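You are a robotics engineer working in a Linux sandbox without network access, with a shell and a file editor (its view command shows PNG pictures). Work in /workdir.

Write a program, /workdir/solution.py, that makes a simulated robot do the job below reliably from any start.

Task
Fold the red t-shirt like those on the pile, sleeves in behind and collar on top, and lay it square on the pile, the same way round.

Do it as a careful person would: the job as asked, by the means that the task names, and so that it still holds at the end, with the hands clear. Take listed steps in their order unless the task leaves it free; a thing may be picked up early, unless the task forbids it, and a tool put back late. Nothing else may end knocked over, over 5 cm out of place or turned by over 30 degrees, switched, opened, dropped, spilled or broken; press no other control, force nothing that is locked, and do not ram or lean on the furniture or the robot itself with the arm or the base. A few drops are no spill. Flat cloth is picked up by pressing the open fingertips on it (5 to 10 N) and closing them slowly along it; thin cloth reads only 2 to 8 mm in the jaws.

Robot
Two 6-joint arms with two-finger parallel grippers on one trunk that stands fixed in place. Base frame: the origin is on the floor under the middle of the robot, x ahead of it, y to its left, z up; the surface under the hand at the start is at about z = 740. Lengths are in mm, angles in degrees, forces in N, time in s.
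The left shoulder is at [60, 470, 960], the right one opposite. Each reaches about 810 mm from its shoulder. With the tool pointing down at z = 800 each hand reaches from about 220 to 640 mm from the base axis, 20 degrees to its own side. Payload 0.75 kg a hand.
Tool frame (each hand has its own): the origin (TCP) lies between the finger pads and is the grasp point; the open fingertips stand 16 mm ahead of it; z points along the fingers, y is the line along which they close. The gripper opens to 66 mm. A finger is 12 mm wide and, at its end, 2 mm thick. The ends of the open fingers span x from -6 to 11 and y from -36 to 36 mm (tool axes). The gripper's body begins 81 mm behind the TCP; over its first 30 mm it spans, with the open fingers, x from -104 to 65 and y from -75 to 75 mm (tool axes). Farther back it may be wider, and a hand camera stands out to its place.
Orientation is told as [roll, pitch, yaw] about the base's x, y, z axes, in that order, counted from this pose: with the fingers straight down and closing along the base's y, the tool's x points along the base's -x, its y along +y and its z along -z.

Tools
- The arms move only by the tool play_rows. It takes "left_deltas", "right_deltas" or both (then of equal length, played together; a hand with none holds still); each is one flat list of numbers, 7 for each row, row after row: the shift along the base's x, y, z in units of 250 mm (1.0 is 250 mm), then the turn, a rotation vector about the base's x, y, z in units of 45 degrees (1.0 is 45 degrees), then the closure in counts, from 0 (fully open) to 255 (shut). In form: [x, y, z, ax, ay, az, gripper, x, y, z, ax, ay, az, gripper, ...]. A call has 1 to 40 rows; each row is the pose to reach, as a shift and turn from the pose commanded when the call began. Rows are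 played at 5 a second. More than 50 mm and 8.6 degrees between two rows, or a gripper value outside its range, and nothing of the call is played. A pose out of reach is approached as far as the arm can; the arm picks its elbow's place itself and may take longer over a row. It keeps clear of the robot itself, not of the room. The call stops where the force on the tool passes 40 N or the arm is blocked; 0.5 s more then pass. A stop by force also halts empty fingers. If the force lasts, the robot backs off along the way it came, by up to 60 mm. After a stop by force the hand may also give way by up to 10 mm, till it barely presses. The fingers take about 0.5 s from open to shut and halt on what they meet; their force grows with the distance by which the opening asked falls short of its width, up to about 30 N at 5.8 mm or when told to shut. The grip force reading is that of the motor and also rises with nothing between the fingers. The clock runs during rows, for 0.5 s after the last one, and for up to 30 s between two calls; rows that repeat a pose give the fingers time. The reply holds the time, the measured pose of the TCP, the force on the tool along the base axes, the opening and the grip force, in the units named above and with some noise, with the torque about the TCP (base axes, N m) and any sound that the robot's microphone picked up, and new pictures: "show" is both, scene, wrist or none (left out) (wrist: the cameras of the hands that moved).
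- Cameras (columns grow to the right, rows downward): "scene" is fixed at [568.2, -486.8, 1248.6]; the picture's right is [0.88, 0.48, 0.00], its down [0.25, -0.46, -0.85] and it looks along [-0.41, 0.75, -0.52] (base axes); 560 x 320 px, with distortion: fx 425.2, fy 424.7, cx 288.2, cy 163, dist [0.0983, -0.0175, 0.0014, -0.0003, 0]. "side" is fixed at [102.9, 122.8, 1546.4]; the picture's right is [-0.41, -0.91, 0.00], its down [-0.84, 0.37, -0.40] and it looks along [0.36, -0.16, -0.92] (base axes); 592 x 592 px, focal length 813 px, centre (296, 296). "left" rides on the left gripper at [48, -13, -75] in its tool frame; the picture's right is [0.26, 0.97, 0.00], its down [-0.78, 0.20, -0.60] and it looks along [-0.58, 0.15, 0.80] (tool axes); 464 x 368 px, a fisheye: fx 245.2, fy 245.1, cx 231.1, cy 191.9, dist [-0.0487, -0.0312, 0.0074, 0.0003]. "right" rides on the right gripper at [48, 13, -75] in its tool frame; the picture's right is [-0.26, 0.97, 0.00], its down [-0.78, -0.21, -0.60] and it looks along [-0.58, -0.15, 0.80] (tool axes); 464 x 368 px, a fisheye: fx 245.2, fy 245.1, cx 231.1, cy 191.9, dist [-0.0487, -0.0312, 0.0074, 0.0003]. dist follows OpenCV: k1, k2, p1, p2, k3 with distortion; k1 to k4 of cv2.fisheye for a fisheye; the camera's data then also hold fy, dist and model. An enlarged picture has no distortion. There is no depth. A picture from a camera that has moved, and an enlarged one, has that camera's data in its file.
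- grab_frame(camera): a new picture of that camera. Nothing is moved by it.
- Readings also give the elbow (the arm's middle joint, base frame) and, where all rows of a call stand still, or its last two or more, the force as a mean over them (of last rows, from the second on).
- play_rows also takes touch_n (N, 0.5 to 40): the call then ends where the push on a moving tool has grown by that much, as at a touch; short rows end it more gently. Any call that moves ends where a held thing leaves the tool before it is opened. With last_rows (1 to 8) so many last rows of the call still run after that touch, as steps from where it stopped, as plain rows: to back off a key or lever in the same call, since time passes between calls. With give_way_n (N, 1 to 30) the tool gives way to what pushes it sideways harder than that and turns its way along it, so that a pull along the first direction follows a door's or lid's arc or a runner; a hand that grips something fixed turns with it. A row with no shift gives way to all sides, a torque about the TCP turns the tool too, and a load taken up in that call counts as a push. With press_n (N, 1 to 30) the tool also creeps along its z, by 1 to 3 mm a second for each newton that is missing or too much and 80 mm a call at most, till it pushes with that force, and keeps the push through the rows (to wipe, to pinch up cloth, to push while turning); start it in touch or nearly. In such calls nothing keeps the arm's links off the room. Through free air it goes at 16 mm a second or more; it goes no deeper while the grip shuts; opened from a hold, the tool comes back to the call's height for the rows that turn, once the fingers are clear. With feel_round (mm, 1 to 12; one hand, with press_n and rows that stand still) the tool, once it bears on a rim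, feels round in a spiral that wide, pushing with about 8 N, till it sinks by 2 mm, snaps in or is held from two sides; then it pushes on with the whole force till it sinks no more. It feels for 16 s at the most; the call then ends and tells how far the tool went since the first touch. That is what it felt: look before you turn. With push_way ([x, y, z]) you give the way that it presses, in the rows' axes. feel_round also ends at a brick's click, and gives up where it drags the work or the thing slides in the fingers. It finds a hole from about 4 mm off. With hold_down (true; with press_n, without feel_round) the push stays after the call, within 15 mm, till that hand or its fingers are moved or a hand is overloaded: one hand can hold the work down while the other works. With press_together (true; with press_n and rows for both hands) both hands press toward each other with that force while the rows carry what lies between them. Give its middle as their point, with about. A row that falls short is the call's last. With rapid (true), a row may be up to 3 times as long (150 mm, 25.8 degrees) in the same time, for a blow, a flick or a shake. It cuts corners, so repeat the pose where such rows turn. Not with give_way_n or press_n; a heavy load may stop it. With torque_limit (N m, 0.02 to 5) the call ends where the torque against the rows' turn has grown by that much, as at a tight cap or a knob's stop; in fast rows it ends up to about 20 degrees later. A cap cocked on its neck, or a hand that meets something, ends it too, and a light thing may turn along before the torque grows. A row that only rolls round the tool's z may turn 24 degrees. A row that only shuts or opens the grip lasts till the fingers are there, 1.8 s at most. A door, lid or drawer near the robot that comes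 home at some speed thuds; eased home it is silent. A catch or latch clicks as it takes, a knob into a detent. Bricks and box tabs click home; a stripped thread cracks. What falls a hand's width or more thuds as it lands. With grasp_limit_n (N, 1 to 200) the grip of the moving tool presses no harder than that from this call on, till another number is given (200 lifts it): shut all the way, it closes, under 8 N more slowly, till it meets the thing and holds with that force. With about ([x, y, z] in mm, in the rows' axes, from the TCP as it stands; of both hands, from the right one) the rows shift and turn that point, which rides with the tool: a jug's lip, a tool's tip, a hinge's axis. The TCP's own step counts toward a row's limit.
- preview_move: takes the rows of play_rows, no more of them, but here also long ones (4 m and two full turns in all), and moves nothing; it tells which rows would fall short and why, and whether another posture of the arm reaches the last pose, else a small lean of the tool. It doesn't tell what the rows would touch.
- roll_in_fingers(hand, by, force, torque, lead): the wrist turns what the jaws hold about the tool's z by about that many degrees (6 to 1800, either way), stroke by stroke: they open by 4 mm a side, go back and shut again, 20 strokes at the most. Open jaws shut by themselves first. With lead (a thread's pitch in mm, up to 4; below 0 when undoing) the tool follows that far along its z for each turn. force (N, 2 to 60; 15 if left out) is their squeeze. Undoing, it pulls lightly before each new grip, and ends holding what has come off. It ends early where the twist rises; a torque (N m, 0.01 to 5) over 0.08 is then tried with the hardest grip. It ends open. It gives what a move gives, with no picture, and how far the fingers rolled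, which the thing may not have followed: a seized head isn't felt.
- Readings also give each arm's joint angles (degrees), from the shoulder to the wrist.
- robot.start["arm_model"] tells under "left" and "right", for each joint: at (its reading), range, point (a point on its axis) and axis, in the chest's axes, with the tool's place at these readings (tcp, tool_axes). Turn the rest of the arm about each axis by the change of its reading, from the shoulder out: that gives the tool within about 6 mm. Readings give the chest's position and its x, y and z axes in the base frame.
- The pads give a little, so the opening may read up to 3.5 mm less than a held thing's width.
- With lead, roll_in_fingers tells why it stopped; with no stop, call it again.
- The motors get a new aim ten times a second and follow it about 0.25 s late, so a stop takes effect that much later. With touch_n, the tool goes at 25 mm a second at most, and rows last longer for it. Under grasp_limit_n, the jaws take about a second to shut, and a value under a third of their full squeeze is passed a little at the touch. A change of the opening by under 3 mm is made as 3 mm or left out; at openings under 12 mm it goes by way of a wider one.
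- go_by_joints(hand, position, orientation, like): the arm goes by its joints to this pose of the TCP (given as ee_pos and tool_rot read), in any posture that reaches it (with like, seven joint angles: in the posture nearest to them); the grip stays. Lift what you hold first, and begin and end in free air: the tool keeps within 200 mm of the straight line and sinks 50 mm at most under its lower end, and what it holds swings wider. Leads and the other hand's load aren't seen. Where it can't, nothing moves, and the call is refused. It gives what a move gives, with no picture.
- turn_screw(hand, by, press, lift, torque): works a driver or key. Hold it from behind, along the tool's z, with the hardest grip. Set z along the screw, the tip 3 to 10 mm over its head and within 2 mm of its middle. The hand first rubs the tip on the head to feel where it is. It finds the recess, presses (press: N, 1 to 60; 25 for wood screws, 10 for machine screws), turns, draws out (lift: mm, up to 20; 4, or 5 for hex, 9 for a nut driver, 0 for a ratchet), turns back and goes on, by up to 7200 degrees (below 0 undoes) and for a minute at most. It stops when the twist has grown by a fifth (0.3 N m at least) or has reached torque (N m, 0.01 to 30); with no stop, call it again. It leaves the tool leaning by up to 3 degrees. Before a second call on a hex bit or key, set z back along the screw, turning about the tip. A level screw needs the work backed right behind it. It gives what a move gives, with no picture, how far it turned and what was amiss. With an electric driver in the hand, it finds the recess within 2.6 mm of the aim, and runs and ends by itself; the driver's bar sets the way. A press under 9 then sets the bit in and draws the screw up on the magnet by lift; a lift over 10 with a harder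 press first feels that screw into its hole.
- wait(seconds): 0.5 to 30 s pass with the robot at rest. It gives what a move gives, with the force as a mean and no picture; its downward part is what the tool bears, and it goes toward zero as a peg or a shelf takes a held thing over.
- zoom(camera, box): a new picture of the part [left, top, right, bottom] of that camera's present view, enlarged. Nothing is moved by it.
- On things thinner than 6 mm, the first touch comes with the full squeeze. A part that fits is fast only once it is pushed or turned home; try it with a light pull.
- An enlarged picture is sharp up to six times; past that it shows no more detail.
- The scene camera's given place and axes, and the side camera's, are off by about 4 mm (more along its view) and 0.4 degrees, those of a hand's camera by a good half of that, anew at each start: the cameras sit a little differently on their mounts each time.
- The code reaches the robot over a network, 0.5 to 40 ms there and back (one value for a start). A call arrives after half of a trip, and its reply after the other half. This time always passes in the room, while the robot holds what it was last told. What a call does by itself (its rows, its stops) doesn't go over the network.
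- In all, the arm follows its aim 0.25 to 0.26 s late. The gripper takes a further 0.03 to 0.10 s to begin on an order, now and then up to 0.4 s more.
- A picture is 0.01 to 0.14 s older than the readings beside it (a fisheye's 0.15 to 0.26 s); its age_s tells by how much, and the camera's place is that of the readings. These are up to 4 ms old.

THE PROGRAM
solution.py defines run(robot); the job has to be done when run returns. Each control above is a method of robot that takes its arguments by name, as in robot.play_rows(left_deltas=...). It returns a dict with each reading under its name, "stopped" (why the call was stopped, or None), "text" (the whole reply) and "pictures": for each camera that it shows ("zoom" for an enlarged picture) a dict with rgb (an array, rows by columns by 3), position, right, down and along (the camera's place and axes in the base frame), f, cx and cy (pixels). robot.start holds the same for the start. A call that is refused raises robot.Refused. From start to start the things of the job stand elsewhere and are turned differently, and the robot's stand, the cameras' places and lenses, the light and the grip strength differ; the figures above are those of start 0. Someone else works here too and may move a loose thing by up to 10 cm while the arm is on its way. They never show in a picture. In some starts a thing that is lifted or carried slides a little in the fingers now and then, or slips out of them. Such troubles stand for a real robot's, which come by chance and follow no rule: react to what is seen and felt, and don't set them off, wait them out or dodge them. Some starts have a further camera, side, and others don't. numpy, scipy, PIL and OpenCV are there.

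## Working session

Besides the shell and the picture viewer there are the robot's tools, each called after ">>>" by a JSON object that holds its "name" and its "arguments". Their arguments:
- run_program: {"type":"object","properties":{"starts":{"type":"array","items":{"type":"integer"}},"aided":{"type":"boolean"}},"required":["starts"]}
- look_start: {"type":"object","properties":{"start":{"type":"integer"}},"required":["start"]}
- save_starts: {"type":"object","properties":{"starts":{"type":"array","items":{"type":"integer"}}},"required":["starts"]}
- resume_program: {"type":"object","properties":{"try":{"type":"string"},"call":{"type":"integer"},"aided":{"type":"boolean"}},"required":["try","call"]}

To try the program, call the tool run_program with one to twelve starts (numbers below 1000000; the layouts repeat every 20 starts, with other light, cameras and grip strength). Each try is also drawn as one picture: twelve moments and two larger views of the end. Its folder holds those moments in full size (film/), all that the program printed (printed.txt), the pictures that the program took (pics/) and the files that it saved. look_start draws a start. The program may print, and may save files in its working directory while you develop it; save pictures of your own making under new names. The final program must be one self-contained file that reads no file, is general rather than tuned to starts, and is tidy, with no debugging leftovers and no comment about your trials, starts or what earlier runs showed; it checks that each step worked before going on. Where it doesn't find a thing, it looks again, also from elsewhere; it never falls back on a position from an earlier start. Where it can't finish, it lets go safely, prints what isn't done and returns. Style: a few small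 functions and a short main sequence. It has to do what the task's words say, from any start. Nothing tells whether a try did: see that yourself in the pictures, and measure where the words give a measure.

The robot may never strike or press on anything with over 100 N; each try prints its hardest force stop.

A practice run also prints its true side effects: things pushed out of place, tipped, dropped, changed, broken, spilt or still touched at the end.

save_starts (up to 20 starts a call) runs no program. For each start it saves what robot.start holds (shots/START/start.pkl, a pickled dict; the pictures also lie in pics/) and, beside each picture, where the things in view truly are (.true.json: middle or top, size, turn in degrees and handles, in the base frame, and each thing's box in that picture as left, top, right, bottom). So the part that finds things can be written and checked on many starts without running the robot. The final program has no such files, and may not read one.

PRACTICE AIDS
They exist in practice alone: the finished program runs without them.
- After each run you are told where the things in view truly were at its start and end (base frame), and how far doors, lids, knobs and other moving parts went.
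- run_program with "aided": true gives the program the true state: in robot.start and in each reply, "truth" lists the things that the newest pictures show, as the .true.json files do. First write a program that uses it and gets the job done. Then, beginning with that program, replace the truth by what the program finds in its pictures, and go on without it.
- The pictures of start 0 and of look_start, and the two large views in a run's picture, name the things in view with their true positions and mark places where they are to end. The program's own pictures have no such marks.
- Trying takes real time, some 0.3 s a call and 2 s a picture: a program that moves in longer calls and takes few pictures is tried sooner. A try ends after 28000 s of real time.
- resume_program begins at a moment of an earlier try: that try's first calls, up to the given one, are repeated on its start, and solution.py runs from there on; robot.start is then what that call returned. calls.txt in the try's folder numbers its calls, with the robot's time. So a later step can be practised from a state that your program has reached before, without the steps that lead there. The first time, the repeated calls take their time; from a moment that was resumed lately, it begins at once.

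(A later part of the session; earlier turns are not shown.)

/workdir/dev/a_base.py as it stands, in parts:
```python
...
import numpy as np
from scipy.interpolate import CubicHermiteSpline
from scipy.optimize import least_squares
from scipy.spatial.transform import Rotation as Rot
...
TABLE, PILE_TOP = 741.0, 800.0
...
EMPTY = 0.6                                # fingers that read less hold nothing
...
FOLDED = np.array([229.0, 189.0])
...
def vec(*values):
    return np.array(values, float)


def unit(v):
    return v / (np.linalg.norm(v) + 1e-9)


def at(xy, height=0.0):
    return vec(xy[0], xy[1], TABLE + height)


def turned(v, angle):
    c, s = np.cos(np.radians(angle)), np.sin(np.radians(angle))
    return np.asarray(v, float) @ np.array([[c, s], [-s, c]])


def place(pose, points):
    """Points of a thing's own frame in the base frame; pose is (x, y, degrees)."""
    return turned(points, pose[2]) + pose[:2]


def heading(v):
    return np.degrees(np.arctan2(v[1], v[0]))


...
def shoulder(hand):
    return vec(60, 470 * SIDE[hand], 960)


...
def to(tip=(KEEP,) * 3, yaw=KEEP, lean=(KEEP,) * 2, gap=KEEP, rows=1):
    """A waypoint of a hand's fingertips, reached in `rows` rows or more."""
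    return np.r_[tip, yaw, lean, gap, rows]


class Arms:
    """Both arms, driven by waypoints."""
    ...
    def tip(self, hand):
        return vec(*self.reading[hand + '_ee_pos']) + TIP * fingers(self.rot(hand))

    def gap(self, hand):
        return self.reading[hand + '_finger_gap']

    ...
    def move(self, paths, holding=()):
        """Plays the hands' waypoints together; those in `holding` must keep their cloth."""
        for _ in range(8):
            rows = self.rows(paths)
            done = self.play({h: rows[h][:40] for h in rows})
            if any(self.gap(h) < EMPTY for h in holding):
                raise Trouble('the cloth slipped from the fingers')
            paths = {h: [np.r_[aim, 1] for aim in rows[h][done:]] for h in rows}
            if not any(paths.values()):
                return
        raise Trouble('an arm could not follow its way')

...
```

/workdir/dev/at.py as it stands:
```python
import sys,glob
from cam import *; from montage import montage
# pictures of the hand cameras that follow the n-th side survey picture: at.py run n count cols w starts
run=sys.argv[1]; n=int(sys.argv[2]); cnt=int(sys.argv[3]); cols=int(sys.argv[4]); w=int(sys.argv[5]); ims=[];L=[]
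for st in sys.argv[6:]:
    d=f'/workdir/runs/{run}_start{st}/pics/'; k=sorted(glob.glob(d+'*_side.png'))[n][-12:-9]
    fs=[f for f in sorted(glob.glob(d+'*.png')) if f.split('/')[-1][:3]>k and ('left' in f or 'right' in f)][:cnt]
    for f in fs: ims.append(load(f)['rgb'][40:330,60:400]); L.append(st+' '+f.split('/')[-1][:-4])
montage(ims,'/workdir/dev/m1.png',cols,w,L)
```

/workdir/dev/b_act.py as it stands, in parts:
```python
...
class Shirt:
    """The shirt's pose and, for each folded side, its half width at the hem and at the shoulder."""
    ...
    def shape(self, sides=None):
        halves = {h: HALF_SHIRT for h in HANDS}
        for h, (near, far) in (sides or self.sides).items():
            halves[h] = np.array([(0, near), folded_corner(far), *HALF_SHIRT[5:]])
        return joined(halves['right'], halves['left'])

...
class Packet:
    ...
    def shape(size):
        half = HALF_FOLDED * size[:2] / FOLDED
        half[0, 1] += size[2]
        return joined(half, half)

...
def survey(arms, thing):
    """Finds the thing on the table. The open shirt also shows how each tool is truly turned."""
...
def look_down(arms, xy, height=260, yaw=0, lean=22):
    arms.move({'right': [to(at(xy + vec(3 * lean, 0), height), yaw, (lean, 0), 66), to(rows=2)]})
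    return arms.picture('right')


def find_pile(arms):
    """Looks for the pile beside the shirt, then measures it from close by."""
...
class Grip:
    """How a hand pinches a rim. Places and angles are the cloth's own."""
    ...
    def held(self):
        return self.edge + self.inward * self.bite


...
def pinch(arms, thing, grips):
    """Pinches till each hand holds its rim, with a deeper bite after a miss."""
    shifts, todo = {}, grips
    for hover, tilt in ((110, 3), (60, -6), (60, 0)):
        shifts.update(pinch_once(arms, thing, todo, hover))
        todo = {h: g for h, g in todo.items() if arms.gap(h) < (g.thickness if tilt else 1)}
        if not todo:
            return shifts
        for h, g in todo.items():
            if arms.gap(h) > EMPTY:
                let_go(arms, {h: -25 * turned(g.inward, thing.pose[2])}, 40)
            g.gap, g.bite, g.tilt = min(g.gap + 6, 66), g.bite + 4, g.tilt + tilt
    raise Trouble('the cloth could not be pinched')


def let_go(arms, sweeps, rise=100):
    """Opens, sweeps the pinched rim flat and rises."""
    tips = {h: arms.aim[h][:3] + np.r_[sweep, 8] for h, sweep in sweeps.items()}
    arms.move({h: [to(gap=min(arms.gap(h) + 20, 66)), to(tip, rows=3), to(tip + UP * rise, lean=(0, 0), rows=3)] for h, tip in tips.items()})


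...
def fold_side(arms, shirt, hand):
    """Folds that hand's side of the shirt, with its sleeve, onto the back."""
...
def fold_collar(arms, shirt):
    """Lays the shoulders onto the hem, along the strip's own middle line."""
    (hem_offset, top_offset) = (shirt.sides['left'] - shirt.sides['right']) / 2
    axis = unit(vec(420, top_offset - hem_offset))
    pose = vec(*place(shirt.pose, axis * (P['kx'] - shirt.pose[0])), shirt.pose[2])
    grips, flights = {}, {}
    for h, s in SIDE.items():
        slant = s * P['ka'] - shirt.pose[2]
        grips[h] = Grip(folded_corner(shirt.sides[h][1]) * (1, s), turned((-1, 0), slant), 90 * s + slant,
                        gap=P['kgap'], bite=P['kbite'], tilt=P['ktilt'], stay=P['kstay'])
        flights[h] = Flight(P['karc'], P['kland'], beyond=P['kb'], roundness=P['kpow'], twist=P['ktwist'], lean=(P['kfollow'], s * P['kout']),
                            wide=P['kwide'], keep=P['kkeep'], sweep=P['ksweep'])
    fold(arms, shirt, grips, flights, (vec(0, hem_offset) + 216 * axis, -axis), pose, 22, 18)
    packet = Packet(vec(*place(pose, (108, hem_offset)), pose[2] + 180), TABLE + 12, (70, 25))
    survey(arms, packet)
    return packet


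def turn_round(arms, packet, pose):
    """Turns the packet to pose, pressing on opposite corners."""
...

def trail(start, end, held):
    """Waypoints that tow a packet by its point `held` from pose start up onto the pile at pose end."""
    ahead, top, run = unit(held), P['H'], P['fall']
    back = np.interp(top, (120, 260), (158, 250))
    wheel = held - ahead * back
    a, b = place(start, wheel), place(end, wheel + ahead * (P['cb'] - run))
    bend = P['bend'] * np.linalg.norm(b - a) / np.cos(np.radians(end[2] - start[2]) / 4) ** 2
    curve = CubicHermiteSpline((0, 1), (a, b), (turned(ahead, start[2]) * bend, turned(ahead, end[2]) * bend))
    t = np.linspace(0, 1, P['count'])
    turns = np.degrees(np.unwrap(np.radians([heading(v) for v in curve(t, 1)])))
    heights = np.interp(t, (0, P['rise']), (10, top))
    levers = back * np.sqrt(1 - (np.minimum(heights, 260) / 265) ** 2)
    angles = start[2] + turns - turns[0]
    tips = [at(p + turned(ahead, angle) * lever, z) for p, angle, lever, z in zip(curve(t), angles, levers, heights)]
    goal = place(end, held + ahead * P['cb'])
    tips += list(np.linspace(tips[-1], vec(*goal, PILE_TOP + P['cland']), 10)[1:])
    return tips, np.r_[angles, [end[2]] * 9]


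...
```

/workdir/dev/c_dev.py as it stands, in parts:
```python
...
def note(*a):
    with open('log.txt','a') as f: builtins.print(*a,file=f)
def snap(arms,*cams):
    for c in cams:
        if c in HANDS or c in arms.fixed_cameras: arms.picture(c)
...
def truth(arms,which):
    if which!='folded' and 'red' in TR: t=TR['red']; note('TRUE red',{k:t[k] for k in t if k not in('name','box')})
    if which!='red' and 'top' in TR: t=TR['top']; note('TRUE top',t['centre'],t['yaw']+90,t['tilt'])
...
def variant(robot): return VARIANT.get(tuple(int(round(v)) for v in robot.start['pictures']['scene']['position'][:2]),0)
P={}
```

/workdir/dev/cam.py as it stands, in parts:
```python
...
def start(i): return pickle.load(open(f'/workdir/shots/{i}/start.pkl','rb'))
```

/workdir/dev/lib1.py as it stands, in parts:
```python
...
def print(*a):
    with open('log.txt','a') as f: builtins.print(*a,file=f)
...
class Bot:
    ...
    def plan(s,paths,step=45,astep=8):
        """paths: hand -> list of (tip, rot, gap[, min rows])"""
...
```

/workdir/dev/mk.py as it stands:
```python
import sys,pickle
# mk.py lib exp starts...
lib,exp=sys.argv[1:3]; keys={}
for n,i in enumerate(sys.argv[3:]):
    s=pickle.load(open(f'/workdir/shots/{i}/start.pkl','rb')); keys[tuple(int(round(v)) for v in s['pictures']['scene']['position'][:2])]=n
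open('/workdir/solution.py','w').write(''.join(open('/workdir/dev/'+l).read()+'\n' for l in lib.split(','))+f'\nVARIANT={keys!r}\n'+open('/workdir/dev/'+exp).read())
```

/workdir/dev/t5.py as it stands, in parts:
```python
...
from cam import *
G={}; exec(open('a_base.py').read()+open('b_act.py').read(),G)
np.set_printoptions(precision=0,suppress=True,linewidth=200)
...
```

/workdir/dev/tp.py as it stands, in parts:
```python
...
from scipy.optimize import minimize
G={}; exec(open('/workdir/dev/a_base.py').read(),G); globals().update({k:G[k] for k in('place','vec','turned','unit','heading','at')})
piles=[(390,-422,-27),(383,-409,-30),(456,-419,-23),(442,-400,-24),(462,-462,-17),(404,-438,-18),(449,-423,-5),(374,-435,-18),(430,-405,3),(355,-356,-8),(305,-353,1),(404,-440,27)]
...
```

```bash
cd /workdir/dev; python3 tl.py 014 | grep -v "^cuff\|^tow"; python3 tl.py 013 | grep "^shoulder"; sed -n 45,66p ../runs/014_start17/log.txt | cut -c1-250; python3 at.py 014 5 2 6 260 17 79 10 4 2 3
```

```text
hem 14/14l g0.0 Fz9 z-2 lag1>-2 | 14/3l g1.6 Fz11 z4 lag2>-1 | 14/79l g1.7 Fz11 z0 lag2>1 | 14/8l g1.7 Fz10 z-5 lag3>1 | 14/12l g1.9 Fz16 z4 lag4>-0 | 14/17r g1.9 Fz6 z-3 lag3>2 | 14/10l g2.0 Fz8 z1 lag4>1 | 14/2r g2.0 Fz7 z-2 lag5>-0 | 14/79r g2.0 Fz9 z-2 lag3>0 | 14/7l g2.0 Fz7 z-2 lag4>2 | 14/7r g2.0 Fz16 z5 lag6>0 | 14/15l g2.1 Fz7 z1 lag1>1 | 14/10r g2.2 Fz12 z1 lag8>3 | 14/17l g2.2 Fz8 z0 lag7>1 | 14/2l g2.2 Fz15 z4 lag4>-1 | 14/4l g2.2 Fz9 z-2 lag5>1 | 14/31l g2.4 Fz8 z-0 lag5>1 | 14/14l g2.5 Fz7 z-1 lag-3>-5 | 14/14r g2.5 Fz8 z6 lag1>-2 | 14/4r g2.5 Fz8 z0 lag5>2 | 14/15r g2.7 Fz6 z0 lag2>1 | 14/3r g2.8 Fz15 z4 lag7>-3 | 14/31r g3.2 Fz13 z3 lag6>0 | 14/12r g3.8 Fz13 z4 lag6>1 | 14/8r g3.8 Fz18 z8 lag4>-1 

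shoulder 14/17l g0.0 Fz14 z9 lag2>-23 | 14/79r g0.0 Fz19 z11 lag-1>-10 | 14/17l g0.8 Fz13 z7 lag-1>-14 | 14/17r g1.2 Fz7 z-4 lag-4>-11 | 14/10l g2.3 Fz11 z6 lag2>-15 | 14/10r g2.5 Fz10 z6 lag-3>-17 | 14/4r g2.5 Fz11 z4 lag4>-14 | 14/12l g2.7 Fz21 z17 lag-6>-15 | 14/31l g2.8 Fz8 z2 lag-1>-5 | 14/7r g2.8 Fz12 z8 lag-7>-17 | 14/8r g2.9 Fz18 z10 lag-3>-12 | 14/15r g3.0 Fz17 z4 lag-5>-14 | 14/4l g3.0 Fz10 z2 lag-7>-13 | 14/2r g3.2 Fz10 z-4 lag-1>-10 | 14/31r g3.6 Fz14 z8 lag-1>-5 | 14/12r g3.8 Fz10 z6 lag-1>-9 | 14/3r g3.8 Fz13 z8 lag0>-7 | 14/14l g3.9 Fz8 z-2 lag4>-6 | 14/14r g3.9 Fz14 z9 lag-0>-10 | 14/7l g3.9 Fz9 z1 lag-4>-14 | 14/79l g4.0 Fz8 z-1 lag-2>-9 | 14/8l g4.0 Fz10 z-4 lag-5>-8 | 14/2l g4.1 Fz10 z6 lag0>-11 | 14/15l g4.2 Fz9 z3 lag0>-9 | 14/3l g4.2 Fz10 z6 lag-2>-14 | 14/79r g5.6 Fz9 z5 lag-1>-15 | 14/17l g6.8 Fz14 z7 lag2>-16 


shoulder 13/9r g1.6 Fz14 z7 lag-3>-8 | 13/15l g1.8 Fz14 z3 lag-5>-11 | 13/15r g2.1 Fz14 z-2 lag-3>-11 | 13/79r g2.3 Fz12 z2 lag-4>-15 | 13/10r g2.4 Fz6 z6 lag-6>-11 | 13/18r g2.4 Fz9 z4 lag4>-13 | 13/31l g2.4 Fz11 z2 lag1>-11 | 13/3r g2.4 Fz15 z6 lag1>-11 | 13/10l g2.6 Fz17 z5 lag3>-14 | 13/9l g2.7 Fz17 z12 lag-2>-6 | 13/12l g3.0 Fz8 z7 lag-5>-19 | 13/4l g3.0 Fz14 z2 lag-10>-15 | 13/7r g3.1 Fz16 z6 lag1>-14 | 13/2l g3.2 Fz14 z2 lag4>-9 | 13/31r g3.2 Fz17 z7 lag-1>-12 | 13/3l g3.2 Fz13 z5 lag-3>-11 | 13/79l g3.3 Fz7 z-2 lag0>-13 | 13/12r g3.4 Fz9 z4 lag1>-12 | 13/18l g3.6 Fz7 z10 lag-0>-18 | 13/7l g3.9 Fz14 z2 lag-5>-12 | 13/4r g4.0 Fz8 z4 lag4>-11 | 13/2r g4.3 Fz7 z-3 lag-4>-10 
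  pinch_once:534 t=45.7/232 r aim=[249.   49.9 735.3   2.3  -0.2   4. ] lag=[-2.5 -3.5  2.5] F=[-3.2, -5.9, 6.4] gap=37.4
  pinch_once:537 t=49.0/268 l aim=[502.9 104.9 734.3  32.1  -2.1   3.4] lag=[2.7 3.5 8.2] F=[-3.4, 3.8, 7.3] gap=2.4
  pinch_once:537 t=49.0/268 r aim=[249.   49.9 734.3   2.3  -0.2   4. ] lag=[-0.6 -1.7  3.4] F=[-0.4, -3.6, 6.4] gap=2.1
  pinch_once:538 t=49.9/278 l aim=[503.5 108.8 751.   32.1  -2.1   3.4] lag=[-1.9  1.7 -8.2] F=[6.2, -3.6, -0.1] gap=2.4
  pinch_once:538 t=49.9/278 r aim=[246.9  45.3 751.    2.3  -0.2   4. ] lag=[ -2.7  -3.5 -12.6] F=[2.7, 7.4, -1.4] gap=1.9
pinch left 2.4 shift [-9.4 -8.1] lean [-2.1  3.4] skew [2.5 0.9 2.3]
pinch right 1.9 shift [-6.8  0.6] lean [-0.2  4. ] skew [ 6.  -0.7 -5.4]
  fold:583 t=51.6/298 l aim=[490.9 198.  755.   29.8   0.    0. ] lag=[-5.6  1.4 -7.7] F=[4.1, -2.4, -2.2] gap=2.4
  fold:583 t=51.6/298 r aim=[222.2 142.6 755.    0.    0.    0. ] lag=[-2.6 -6.4 -2.3] F=[-1.8, -2.4, 1.3] gap=1.9
  fold:584 t=55.0/337 l aim=[490.9 -40.3 765.  -29.8   0.    0. ] lag=[-1.   7.9 -4.4] F=[-3.9, 4.5, 1.8] gap=2.4
  fold:584 t=55.0/337 r aim=[222.2  30.6 757.    0.    0.  -25. ] lag=[-3.5 -4.9 -9.9] F=[1.7, 3.7, -2.1] gap=1.9
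  let_go:560 t=57.7/359 l aim=[478.5 -62.  873.  -29.8   0.    0. ] lag=[ -0.9   5.8 -22.7] F=[1.9, -3.8, -1.9] gap=22.3
  let_go:560 t=57.7/359 r aim=[222.2   6.6 865.    0.    0.    0. ] lag=[-0.3 -3.9 -1.6] F=[-1.2, -4.7, 0.4] gap=21.9
  survey:424 t=60.7/362 l aim=[ 300.  200. 1010.    0.    0.    0.] lag=[-0.3 -3.8  0.1] F=[1.8, -2.7, 0.7] gap=65.5
  survey:424 t=60.7/362 r aim=[ 300. -200. 1010.    0.    0.    0.] lag=[ 1.1  1.9 -2.8] F=[1.3, 3.0, 0.3] gap=65.5
survey [192.5 -12.9  -0.6] {'right': array([96.8, 89.9]), 'left': array([87.2, 95.5])} None seen 0.96
TRUE red {'centre': [418.0, -15.0, 747.0], 'corners': [[611.0, -102.0, 754.0], [611.0, 77.0, 747.0], [191.0, 74.0, 753.0], [188.0, -104.0, 746.0]], 'top_z': 767.0, 'own_corners': [[196.0, -47.0, 750.0], [199.0, 7.0, 753.0], [529.0, -68.0, 767.0], [52
  pinch_once:526 t=66.0/372 l aim=[601.   71.8 783.5 123.  -15.9  39.2] lag=[-5.4  2.1 -4.6] F=[-4.4, 1.9, 1.1] gap=51.4
  pinch_once:526 t=66.0/372 r aim=[ 601.1 -101.4  783.5 -123.   -11.3  -32. ] lag=[-3.2  1.2 -1.1] F=[-0.5, 0.4, 0.6] gap=50.5
  pinch_once:534 t=67.3/379 l aim=[615.1  72.8 760.5 123.  -15.9  39.2] lag=[-7.1  1.7 -4.6] F=[-4.9, 2.0, 2.8] gap=51.4
  pinch_once:534 t=67.3/379 r aim=[ 600.7  -93.7  760.5 -123.   -11.3  -32. ] lag=[-2.3 -5.4 -3.1] F=[-2.5, -1.2, 2.5] gap=50.5
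  pinch_once:534 t=68.3/388 l aim=[616.8  73.2 737.5 123.  -15.9  39.2] lag=[ 0.9  1.  10.2] F=[-5.9, 6.8, 12.6] gap=50.5
```

View /workdir/dev/m1.png

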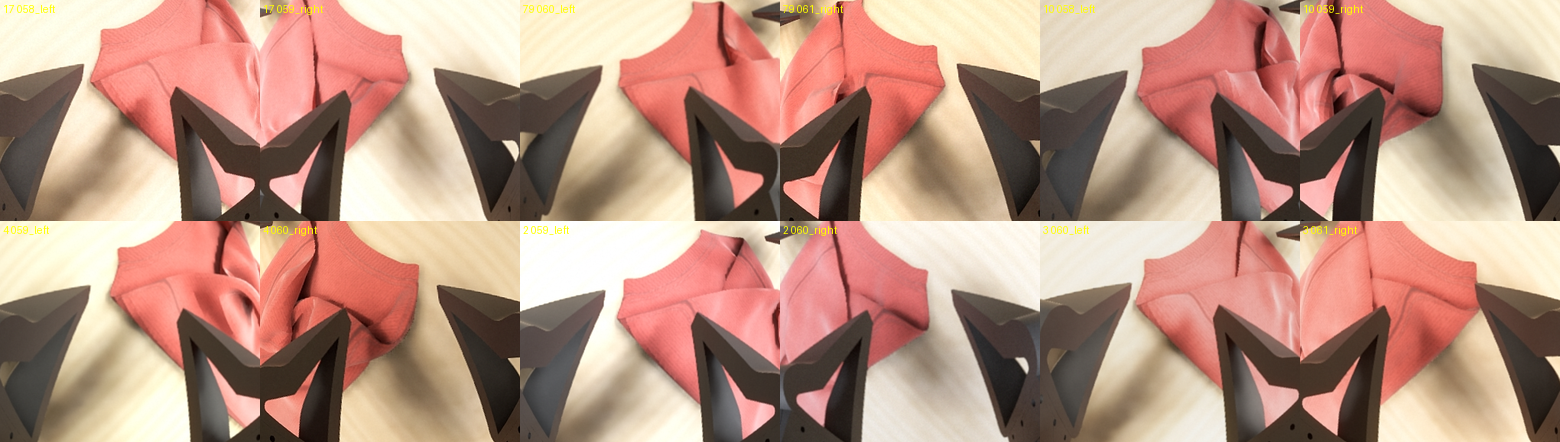

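```bash
cd /workdir/runs; grep -B1 -A1 "left the tool" 01[0-4]_start*/log.txt | cut -c1-200 | sed 's/the commanded pose.*//' | head -70
```

```text
010_start1/log.txt-  pinch:407 t=20.4/105 l aim=[240.6 -53.  744.3] lag=[0. 0. 0.] F=[0.0, 0.1, 3.9] gap=7.5
010_start1/log.txt:   >> ["left joints allow a turn about the tool's z of: [240.0, -100.0]", "right joints allow a turn about the tool's z of: [100.0, -240.0]", 'stopped in row 4 (left hand): the held
010_start1/log.txt-  pinch:408 t=21.8/134 r aim=[ 519.3 -122.6  751. ] lag=[-0.7 -2.1 -8.4] F=[4.5, 3.1, -2.0] gap=2.5
--
010_start11/log.txt-  fold_collar:507 t=90.8/868 r aim=[ 370.8 -134.4  789.4] lag=[0. 0. 0.] F=[-0.1, -0.1, -3.1] gap=0.0
010_start11/log.txt:   >> ["left joints allow a turn about the tool's z of: [340.0, 0.0]", "right joints allow a turn about the tool's z of: [80.0, -260.0]", 'stops so far: 1, the hardest at 40 N', 's
010_start11/log.txt-ABORT up
--
013_start12/log.txt-  pinch:505 t=60.8/738 r aim=[263.5  62.4 743.7  -6.6   1.5   1.3] lag=[0. 0. 0.] F=[-0.1, -0.5, 3.8] gap=12.5
013_start12/log.txt:   >> ["left joints allow a turn about the tool's z of: [230.0, -110.0]", "right joints allow a turn about the tool's z of: [100.0, -250.0]", 'stopped in row 3 (left hand): the hel
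013_start12/log.txt-  pinch:506 t=62.3/762 l aim=[523.4 111.9 751.   29.4   0.5   7.6] lag=[-1.2 -1.6 -4.9] F=[5.9, -3.6, -2.1] gap=3.4
--
014_start14/log.txt-  pinch_once:537 t=33.0/101 l aim=[250.5 -51.6 730.   -2.6  -0.2  -4. ] lag=[-1.5 -1.5  9.2] F=[1.7, -4.9, 2.5] gap=11.8
014_start14/log.txt:   >> stopped in row 4 (left hand): the held thing left the tool; 
014_start14/log.txt-  pinch_once:537 t=39.0/170 r aim=[ 497.5 -117.7  734.3  -32.4   -2.1   -3.4] lag=[3.2 0.7 9.8] F=[-3.0, -3.8, 6.2] gap=3.6
--
014_start17/log.txt-  fold:583 t=89.2/613 r aim=[ 629.2  -82.6  759.  -123.     0.     0. ] lag=[-7.  -7.7 -6.9] F=[-0.6, 0.1, -0.2] gap=1.1
014_start17/log.txt:   >> stopped in row 3 (right hand): the held thing left the tool; 
014_start17/log.txt-  fold:583 t=89.9/622 l aim=[632.5  67.2 759.  123.    0.    0. ] lag=[-2.2  1.1 -6.7] F=[6.1, -4.2, -2.0] gap=4.0
--
014_start2/log.txt-  pinch_once:537 t=48.8/259 r aim=[253.4  50.1 734.5   2.   -0.1   4. ] lag=[-0.1 -1.8  3.5] F=[-1.1, -1.1, 3.0] gap=6.8
014_start2/log.txt:   >> stopped in row 4 (right hand): the held thing left the tool; 
014_start2/log.txt-  pinch_once:537 t=50.2/274 l aim=[501.1 115.7 734.3  31.8  -2.1   3.4] lag=[3.2 0.3 8.2] F=[-5.2, 4.2, 5.0] gap=3.1
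--
014_start3/log.txt-  pinch_once:537 t=51.8/298 r aim=[254.1  43.8 734.5  -0.2   0.    4. ] lag=[-1.3  0.8 10.1] F=[-0.3, -0.6, 3.6] gap=7.2
014_start3/log.txt:   >> stopped in row 4 (right hand): the held thing left the tool; 
014_start3/log.txt-  pinch_once:537 t=53.1/313 l aim=[514.8  96.7 734.3  29.6  -2.    3.5] lag=[4.  0.3 9. ] F=[-5.0, 4.5, 5.4] gap=2.2
```

```bash
cd /workdir/dev; cp b_act.py old_b14.py; cp a_base.py old_a14.py; python3 - <<'E'
import re
a=open('a_base.py').read()
a=a.replace("""            if any(self.gap(h) < EMPTY for h in holding):
""","""            if holding and (self.reading['stopped'] or min(self.gap(h) for h in holding) < EMPTY):
""")
a=a.replace("from scipy.interpolate import CubicHermiteSpline\n","")
open('a_base.py','w').write(a)
b=open('b_act.py').read()
i=b.index('def trail(')
b=b[:i]+'''def trail(start, end, held, count=50):
    """Plans how to tow a packet by its point `held`, so that it trails from pose start to pose end.
    It swings round on the table, so as to go up the pile as straight as the arm's reach allows."""
    share = (np.arange(count) + 0.5) / count
    corner = place(end, FOLDED / 2)

    def follow(plan):
        step = plan[0] * 100 / count
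        steer = np.interp(share, np.linspace(0, 1, len(plan) - 1), plan[1:])
        turns = np.sin(steer) * step / P['L']
        ways = np.radians(start[2] + heading(held)) + np.cumsum(turns) - turns / 2 + steer
        path = place(start, held) + step * np.cumsum(np.c_[np.cos(ways), np.sin(ways)], axis=0)
        return path, start[2] + np.degrees(np.cumsum(turns)), np.degrees(steer), plan[0] * 100 * (1 - share)

    def flaws(plan):
        path, angles, steer, to_go = follow(plan)
        reach = np.linalg.norm(path - shoulder('right')[:2], axis=1)
        aside = turned(path - corner, -end[2] - heading(FOLDED))
        return np.r_[path[-1] - place(end, held + unit(held) * P['cb']), 2 * (angles[-1] - end[2] - P['ca']), plan[0] * 0.5,
                     np.maximum(reach - P['RE'], 0) / 5, (steer / P['smax']) ** 4, np.diff(plan[1:]),
                     steer / 40 * np.interp(to_go, (200, 380), (P['wn'], 0.3)),
                     P['wc'] * np.minimum(aside[:, 1], 0) / 40 * np.exp(-(aside[:, 0] / 50) ** 2)]

    path, angles, steer, to_go = follow(least_squares(flaws, np.r_[6, np.linspace(0, -0.6, 9)]).x)
    rest = to_go[np.argmin(np.linalg.norm(path - corner, axis=1))]
    heights = np.interp(to_go - to_go[-1], (0, rest * P['cpeak'], rest + P['lead'], rest + P['lead'] + P['ramp']), (PILE_TOP - TABLE + P['cland'], P['ch'], P['h0'], 14))
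    P['steer'], P['k'] = steer, np.argmin(np.linalg.norm(path - corner, axis=1))
    return [at(p, z) for p, z in zip(path, heights)], angles


def tow(arms, packet, pile):
    """Takes the packet by a corner of its crease and draws it up onto the pile."""
    grip = Grip(packet.shape(packet.size)[0], unit(vec(1, 1)), -45, gap=P['cgap'], bite=P['cbite'], tilt=P['ctilt'], stay=P['cstay'], thickness=4)
    pinch(arms, packet, {'right': grip})
    tips, angles = trail(packet.pose, pile.pose, grip.held())
    note('tow', packet.pose, pile.pose, grip.held(), P['steer'][::5], 'turn at corner', angles[P['k']] - pile.pose[2])
    points = [to(tip, grip.yaw + angle, (0, 0)) for tip, angle in zip(tips, angles)]
    arms.move({'left': [to((330, 120, 1020), -90, (0, 15), 66)]})
    first = np.argmax([tip[2] > TABLE + 20 for tip in tips])
    cuts = [0, first, P['k'] + 2, (P['k'] + len(points)) // 2 + 1, len(points)]
    for k, (i, j) in enumerate(zip(cuts, cuts[1:])):
        paths = {'right': points[i:j]}
        if k == 0:
            paths['left'] = [to((330 + 120 * u, 120 - 120 * u, 1020), -90 + 20 * u, (0, 15 + 25 * u)) for u in np.linspace(0, 1, j - i)]
        arms.move(paths, holding=['right'])
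        snap(arms, 'left')
        note('model', tips[j - 1], angles[j - 1])
        truth(arms, 'both')
    let_go(arms, {'right': -32 * turned(grip.inward, pile.pose[2])})
    look_down(arms, pile.pose[:2])
    snap(arms, 'left')
    truth(arms, 'both')
'''
b=b.replace("for hover, tilt in ((110, 3), (60, -6), (60, 0)):","for hover, tilt in ((110, -3), (60, 6), (60, 0)):")
b=b.replace("tilt=P['ktilt'], stay=P['kstay'])","tilt=P['ktilt'], stay=P['kstay'], thickness=1.8)")
open('b_act.py','w').write(b)
E
cat > e12.py <<'E'
BASE=dict(s=0.4,gy=112,arc1=0.65,arc2=0.8,b1=-4,b2=-2,follow=25,land1=19,land2=16,sweep2=24,w=85,
  ka=33,kgap=52,kbite=38,ktilt=5,kstay=0.7,karc=0.95,kpow=2,kland=32,kb=14,ksweep=24,kwide=4,ktwist=0.6,kx=245,kkeep=0.5,kout=15,kfollow=0,
  cgap=58,cbite=44,ctilt=12,cstay=0.3,cland=14,cb=14,ca=0,L=158,RE=690,smax=55,wn=2,wc=2,h0=100,ch=120,cpeak=0.55,lead=20,ramp=120,psi=90,px=470)
A=dict(wn=0.6,smax=45,RE=660,h0=115,ch=130); B=dict(); C=dict(wn=5,smax=70,RE=715,h0=90,ch=110)
K=[dict(ktilt=3),dict(kstay=0.4),dict(),dict(ktilt=7,kstay=1)]
VAR=[dict(t,**K[(i+j)%4]) for i in range(4) for j,t in enumerate((A,B,C))]
def run(robot):
    P.update(BASE); P.update(VAR[variant(robot)]); note(VAR[variant(robot)])
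    arms,shirt=Arms(robot),Shirt()
    try:
        survey(arms,shirt)
        fold_side(arms,shirt,'right')
        fold_side(arms,shirt,'left')
        packet=fold_collar(arms,shirt)
        turn_round(arms,packet,vec(P['px'],-30,P['psi']-3))
        pile=find_pile(arms)
        tow(arms,packet,pile)
    except Trouble as e: note('ABORT',e); print('ABORT',e)
    except Exception: note(traceback.format_exc()); print('CRASH')
E
cat > pt.py <<'E'
import numpy as np,cv2,os,time
os.chdir('/tmp/mock')
G={}; exec(open('/workdir/solution.py').read(),G); P=G['P']; place=G['place']; vec=G['vec']; turned=G['turned']
import sys
piles=eval(sys.argv[1]) if len(sys.argv)>1 else [p for p in [(383,-409,-30),(456,-419,-23),(462,-462,-17),(449,-423,-5)] for _ in range(3)]
ims=[]
R=np.array([(-114,-95),(114,-95),(114,95),(-114,95.)])
for pl,v in zip(piles,G['VAR']):
    P.update(G['BASE']); P.update(v); held=vec(-79,-62); st=vec(P['px'],-30,P['psi']); pl=vec(*pl); t0=time.time()
    tips,ang=G['trail'](st,pl,held); tips=np.array(tips); im=np.full((330,400,3),255,np.uint8); f=lambda p:np.int32(np.c_[(150-np.atleast_2d(p)[:,1])/2,(860-np.atleast_2d(p)[:,0])/2])
    cv2.polylines(im,[f(place(pl,R))],True,(0,0,255),2); cv2.polylines(im,[f(place(st,R))],True,(0,160,0),1); k=P['k']
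    for j in (np.argmax(tips[:,2]>761),k): cv2.polylines(im,[f(tips[j,:2]+turned(R-held,ang[j]))],True,(0,160,0),1)
    for t in tips: cv2.circle(im,tuple(f(t[:2])[0].tolist()),2,(int((t[2]-741)*1.9),0,0),-1)
    print(pl,'steer',P['steer'][::5].round(),'turn@corner',round(ang[k]-pl[2]),'end',(turned(tips[-1,:2]-pl[:2],-pl[2])).round(),round(ang[-1]-pl[2],1),'reach',np.linalg.norm(tips[:,:2]-(60,-470),axis=1).max().round(),round(time.time()-t0,2)); ims.append(im)
cv2.imwrite('/workdir/dev/m1.png',np.vstack([np.hstack(ims[i:i+3]) for i in (0,3,6,9)]))
E
cd ..; python3 dev/mk.py a_base.py,b_act.py,c_dev.py e12.py 10; cd dev; python3 pt.py
```

```text
[ 383. -409.  -30.] steer [ 38.   3. -27. -39. -41. -43. -36. -36. -39. -44.] turn@corner 69 end [-90. -71.] 0.3 reach 642.0 0.03
[ 383. -409.  -30.] steer [ 49.  15. -17. -38. -50. -55. -51. -28. -24. -33.] turn@corner 51 end [-90. -71.] 0.2 reach 692.0 0.03
[ 383. -409.  -30.] steer [ 55.  10. -21. -22. -26. -66. -87. -38. -10.  -8.] turn@corner 19 end [-91. -71.] 0.3 reach 720.0 0.03
[ 456. -419.  -23.] steer [ 38.  12. -17. -33. -40. -43. -38. -39. -43. -46.] turn@corner 73 end [-90. -71.] 0.5 reach 661.0 0.03
[ 456. -419.  -23.] steer [ 49.  18. -13. -32. -44. -55. -45. -30. -33. -43.] turn@corner 64 end [-90. -71.] 0.3 reach 692.0 0.02
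[ 456. -419.  -23.] steer [ 76.  17. -24. -23. -19. -56. -85. -38. -18. -24.] turn@corner 37 end [-91. -72.] 0.5 reach 723.0 0.03
[ 462. -462.  -17.] steer [ 34.  12. -17. -32. -37. -40. -33. -33. -38. -43.] turn@corner 65 end [-90. -71.] 0.4 reach 661.0 0.03
[ 462. -462.  -17.] steer [ 46.  16. -13. -30. -41. -53. -44. -26. -27. -38.] turn@corner 55 end [-90. -71.] 0.3 reach 692.0 0.02
[ 462. -462.  -17.] steer [ 75.  16. -24. -24. -19. -51. -81. -34. -15. -21.] turn@corner 32 end [-91. -71.] 0.6 reach 722.0 0.02
[ 449. -423.   -5.] steer [ 34.   2. -25. -36. -38. -36. -26. -33. -40. -42.] turn@corner 62 end [-90. -71.] 0.4 reach 629.0 0.03
[ 449. -423.   -5.] steer [ 51.  30. -21. -47. -51. -52. -34. -22. -26. -35.] turn@corner 50 end [-90. -71.] 0.3 reach 691.0 0.02
[ 449. -423.   -5.] steer [ 79.  22. -21. -26. -34. -84. -67. -23. -10. -17.] turn@corner 25 end [-91. -71.] 0.6 reach 720.0 0.03
```

View /workdir/dev/m1.png

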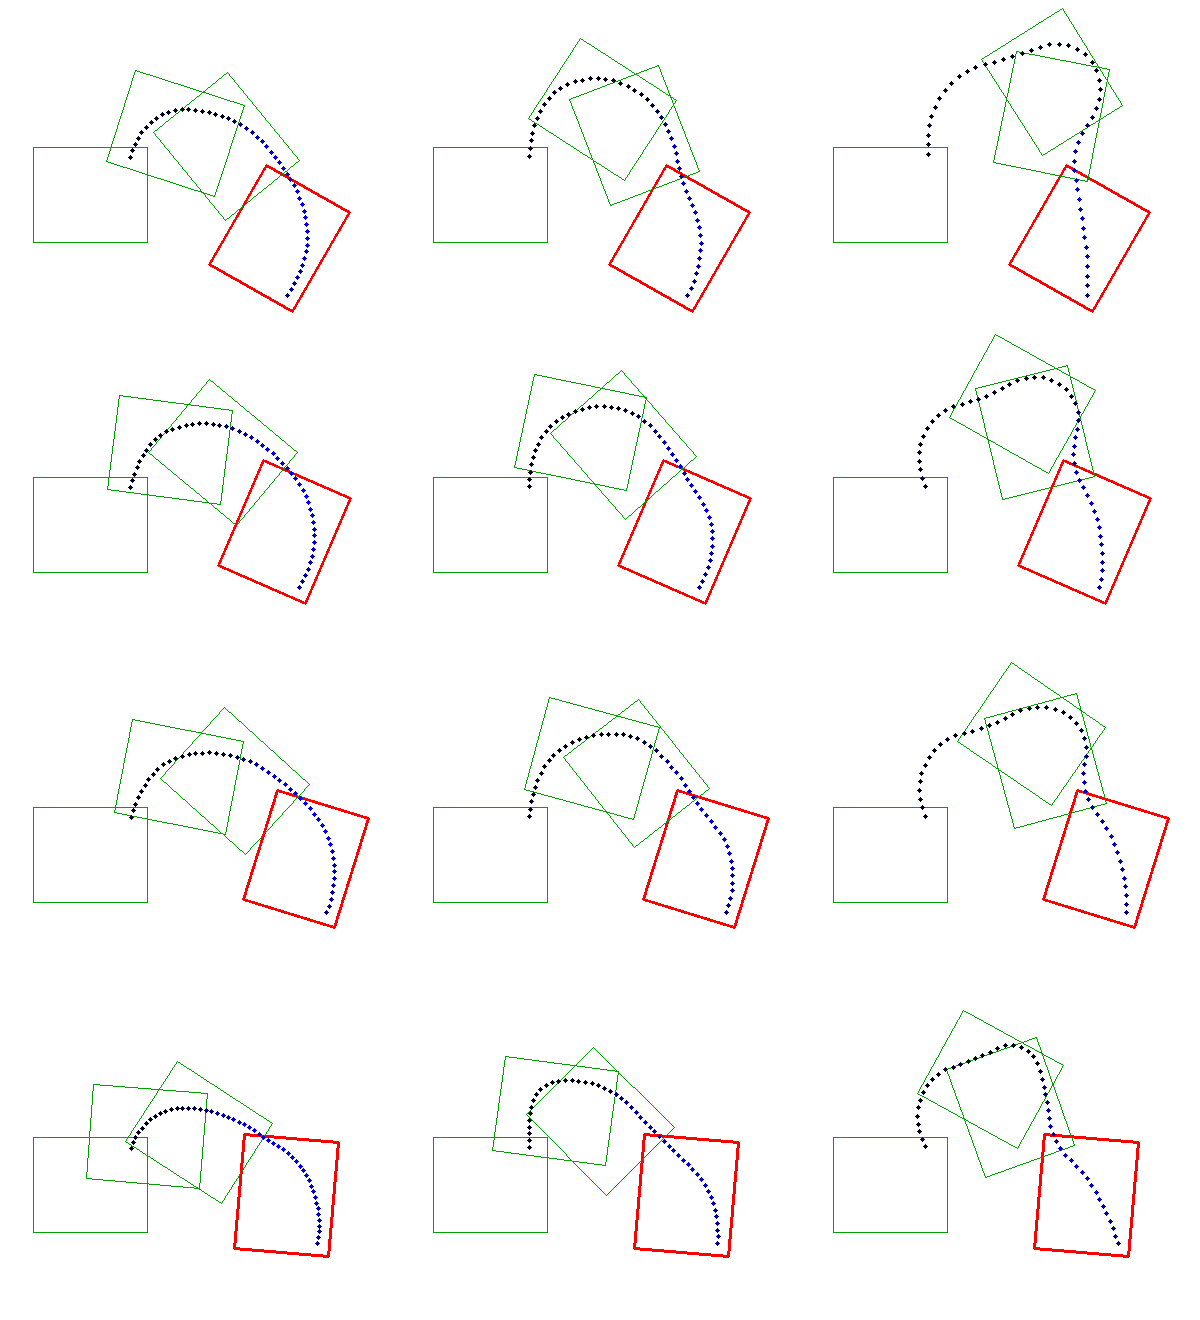

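>>> {"name": "save_starts", "arguments": {"starts": [50,32,52,37,57,35,55]}}

```text
shots/50: start.pkl, pics/000_scene.true.json, pics/000_right.true.json, pics/000_left.true.json, pics/000_side.true.json
shots/32: start.pkl, pics/000_scene.true.json, pics/000_right.true.json, pics/000_left.true.json, pics/000_side.true.json
shots/52: start.pkl, pics/000_scene.true.json, pics/000_right.true.json, pics/000_left.true.json, pics/000_side.true.json
shots/37: start.pkl, pics/000_scene.true.json, pics/000_right.true.json, pics/000_left.true.json, pics/000_side.true.json
shots/57: start.pkl, pics/000_scene.true.json, pics/000_right.true.json, pics/000_left.true.json, pics/000_side.true.json
shots/35: start.pkl, pics/000_scene.true.json, pics/000_right.true.json, pics/000_left.true.json, pics/000_side.true.json
shots/55: start.pkl, pics/000_scene.true.json, pics/000_right.true.json, pics/000_left.true.json, pics/000_side.true.json
```

```bash
cd /workdir; python3 dev/mk.py a_base.py,b_act.py,c_dev.py e12.py 10 30 50 12 32 52 17 37 57 15 35 55; cd dev; (python3 mock.py 50 & sleep 1; python3 mock.py 52; wait) 2>&1 | tail; python3 mock.py 30 | tail -4
```

```text
50 time 119 calls 93 pile [ 383. -409.  -30.]
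52 time 119 calls 93 pile [ 456. -419.  -23.]
30 time 118 calls 93 pile [ 383. -409.  -30.]
```

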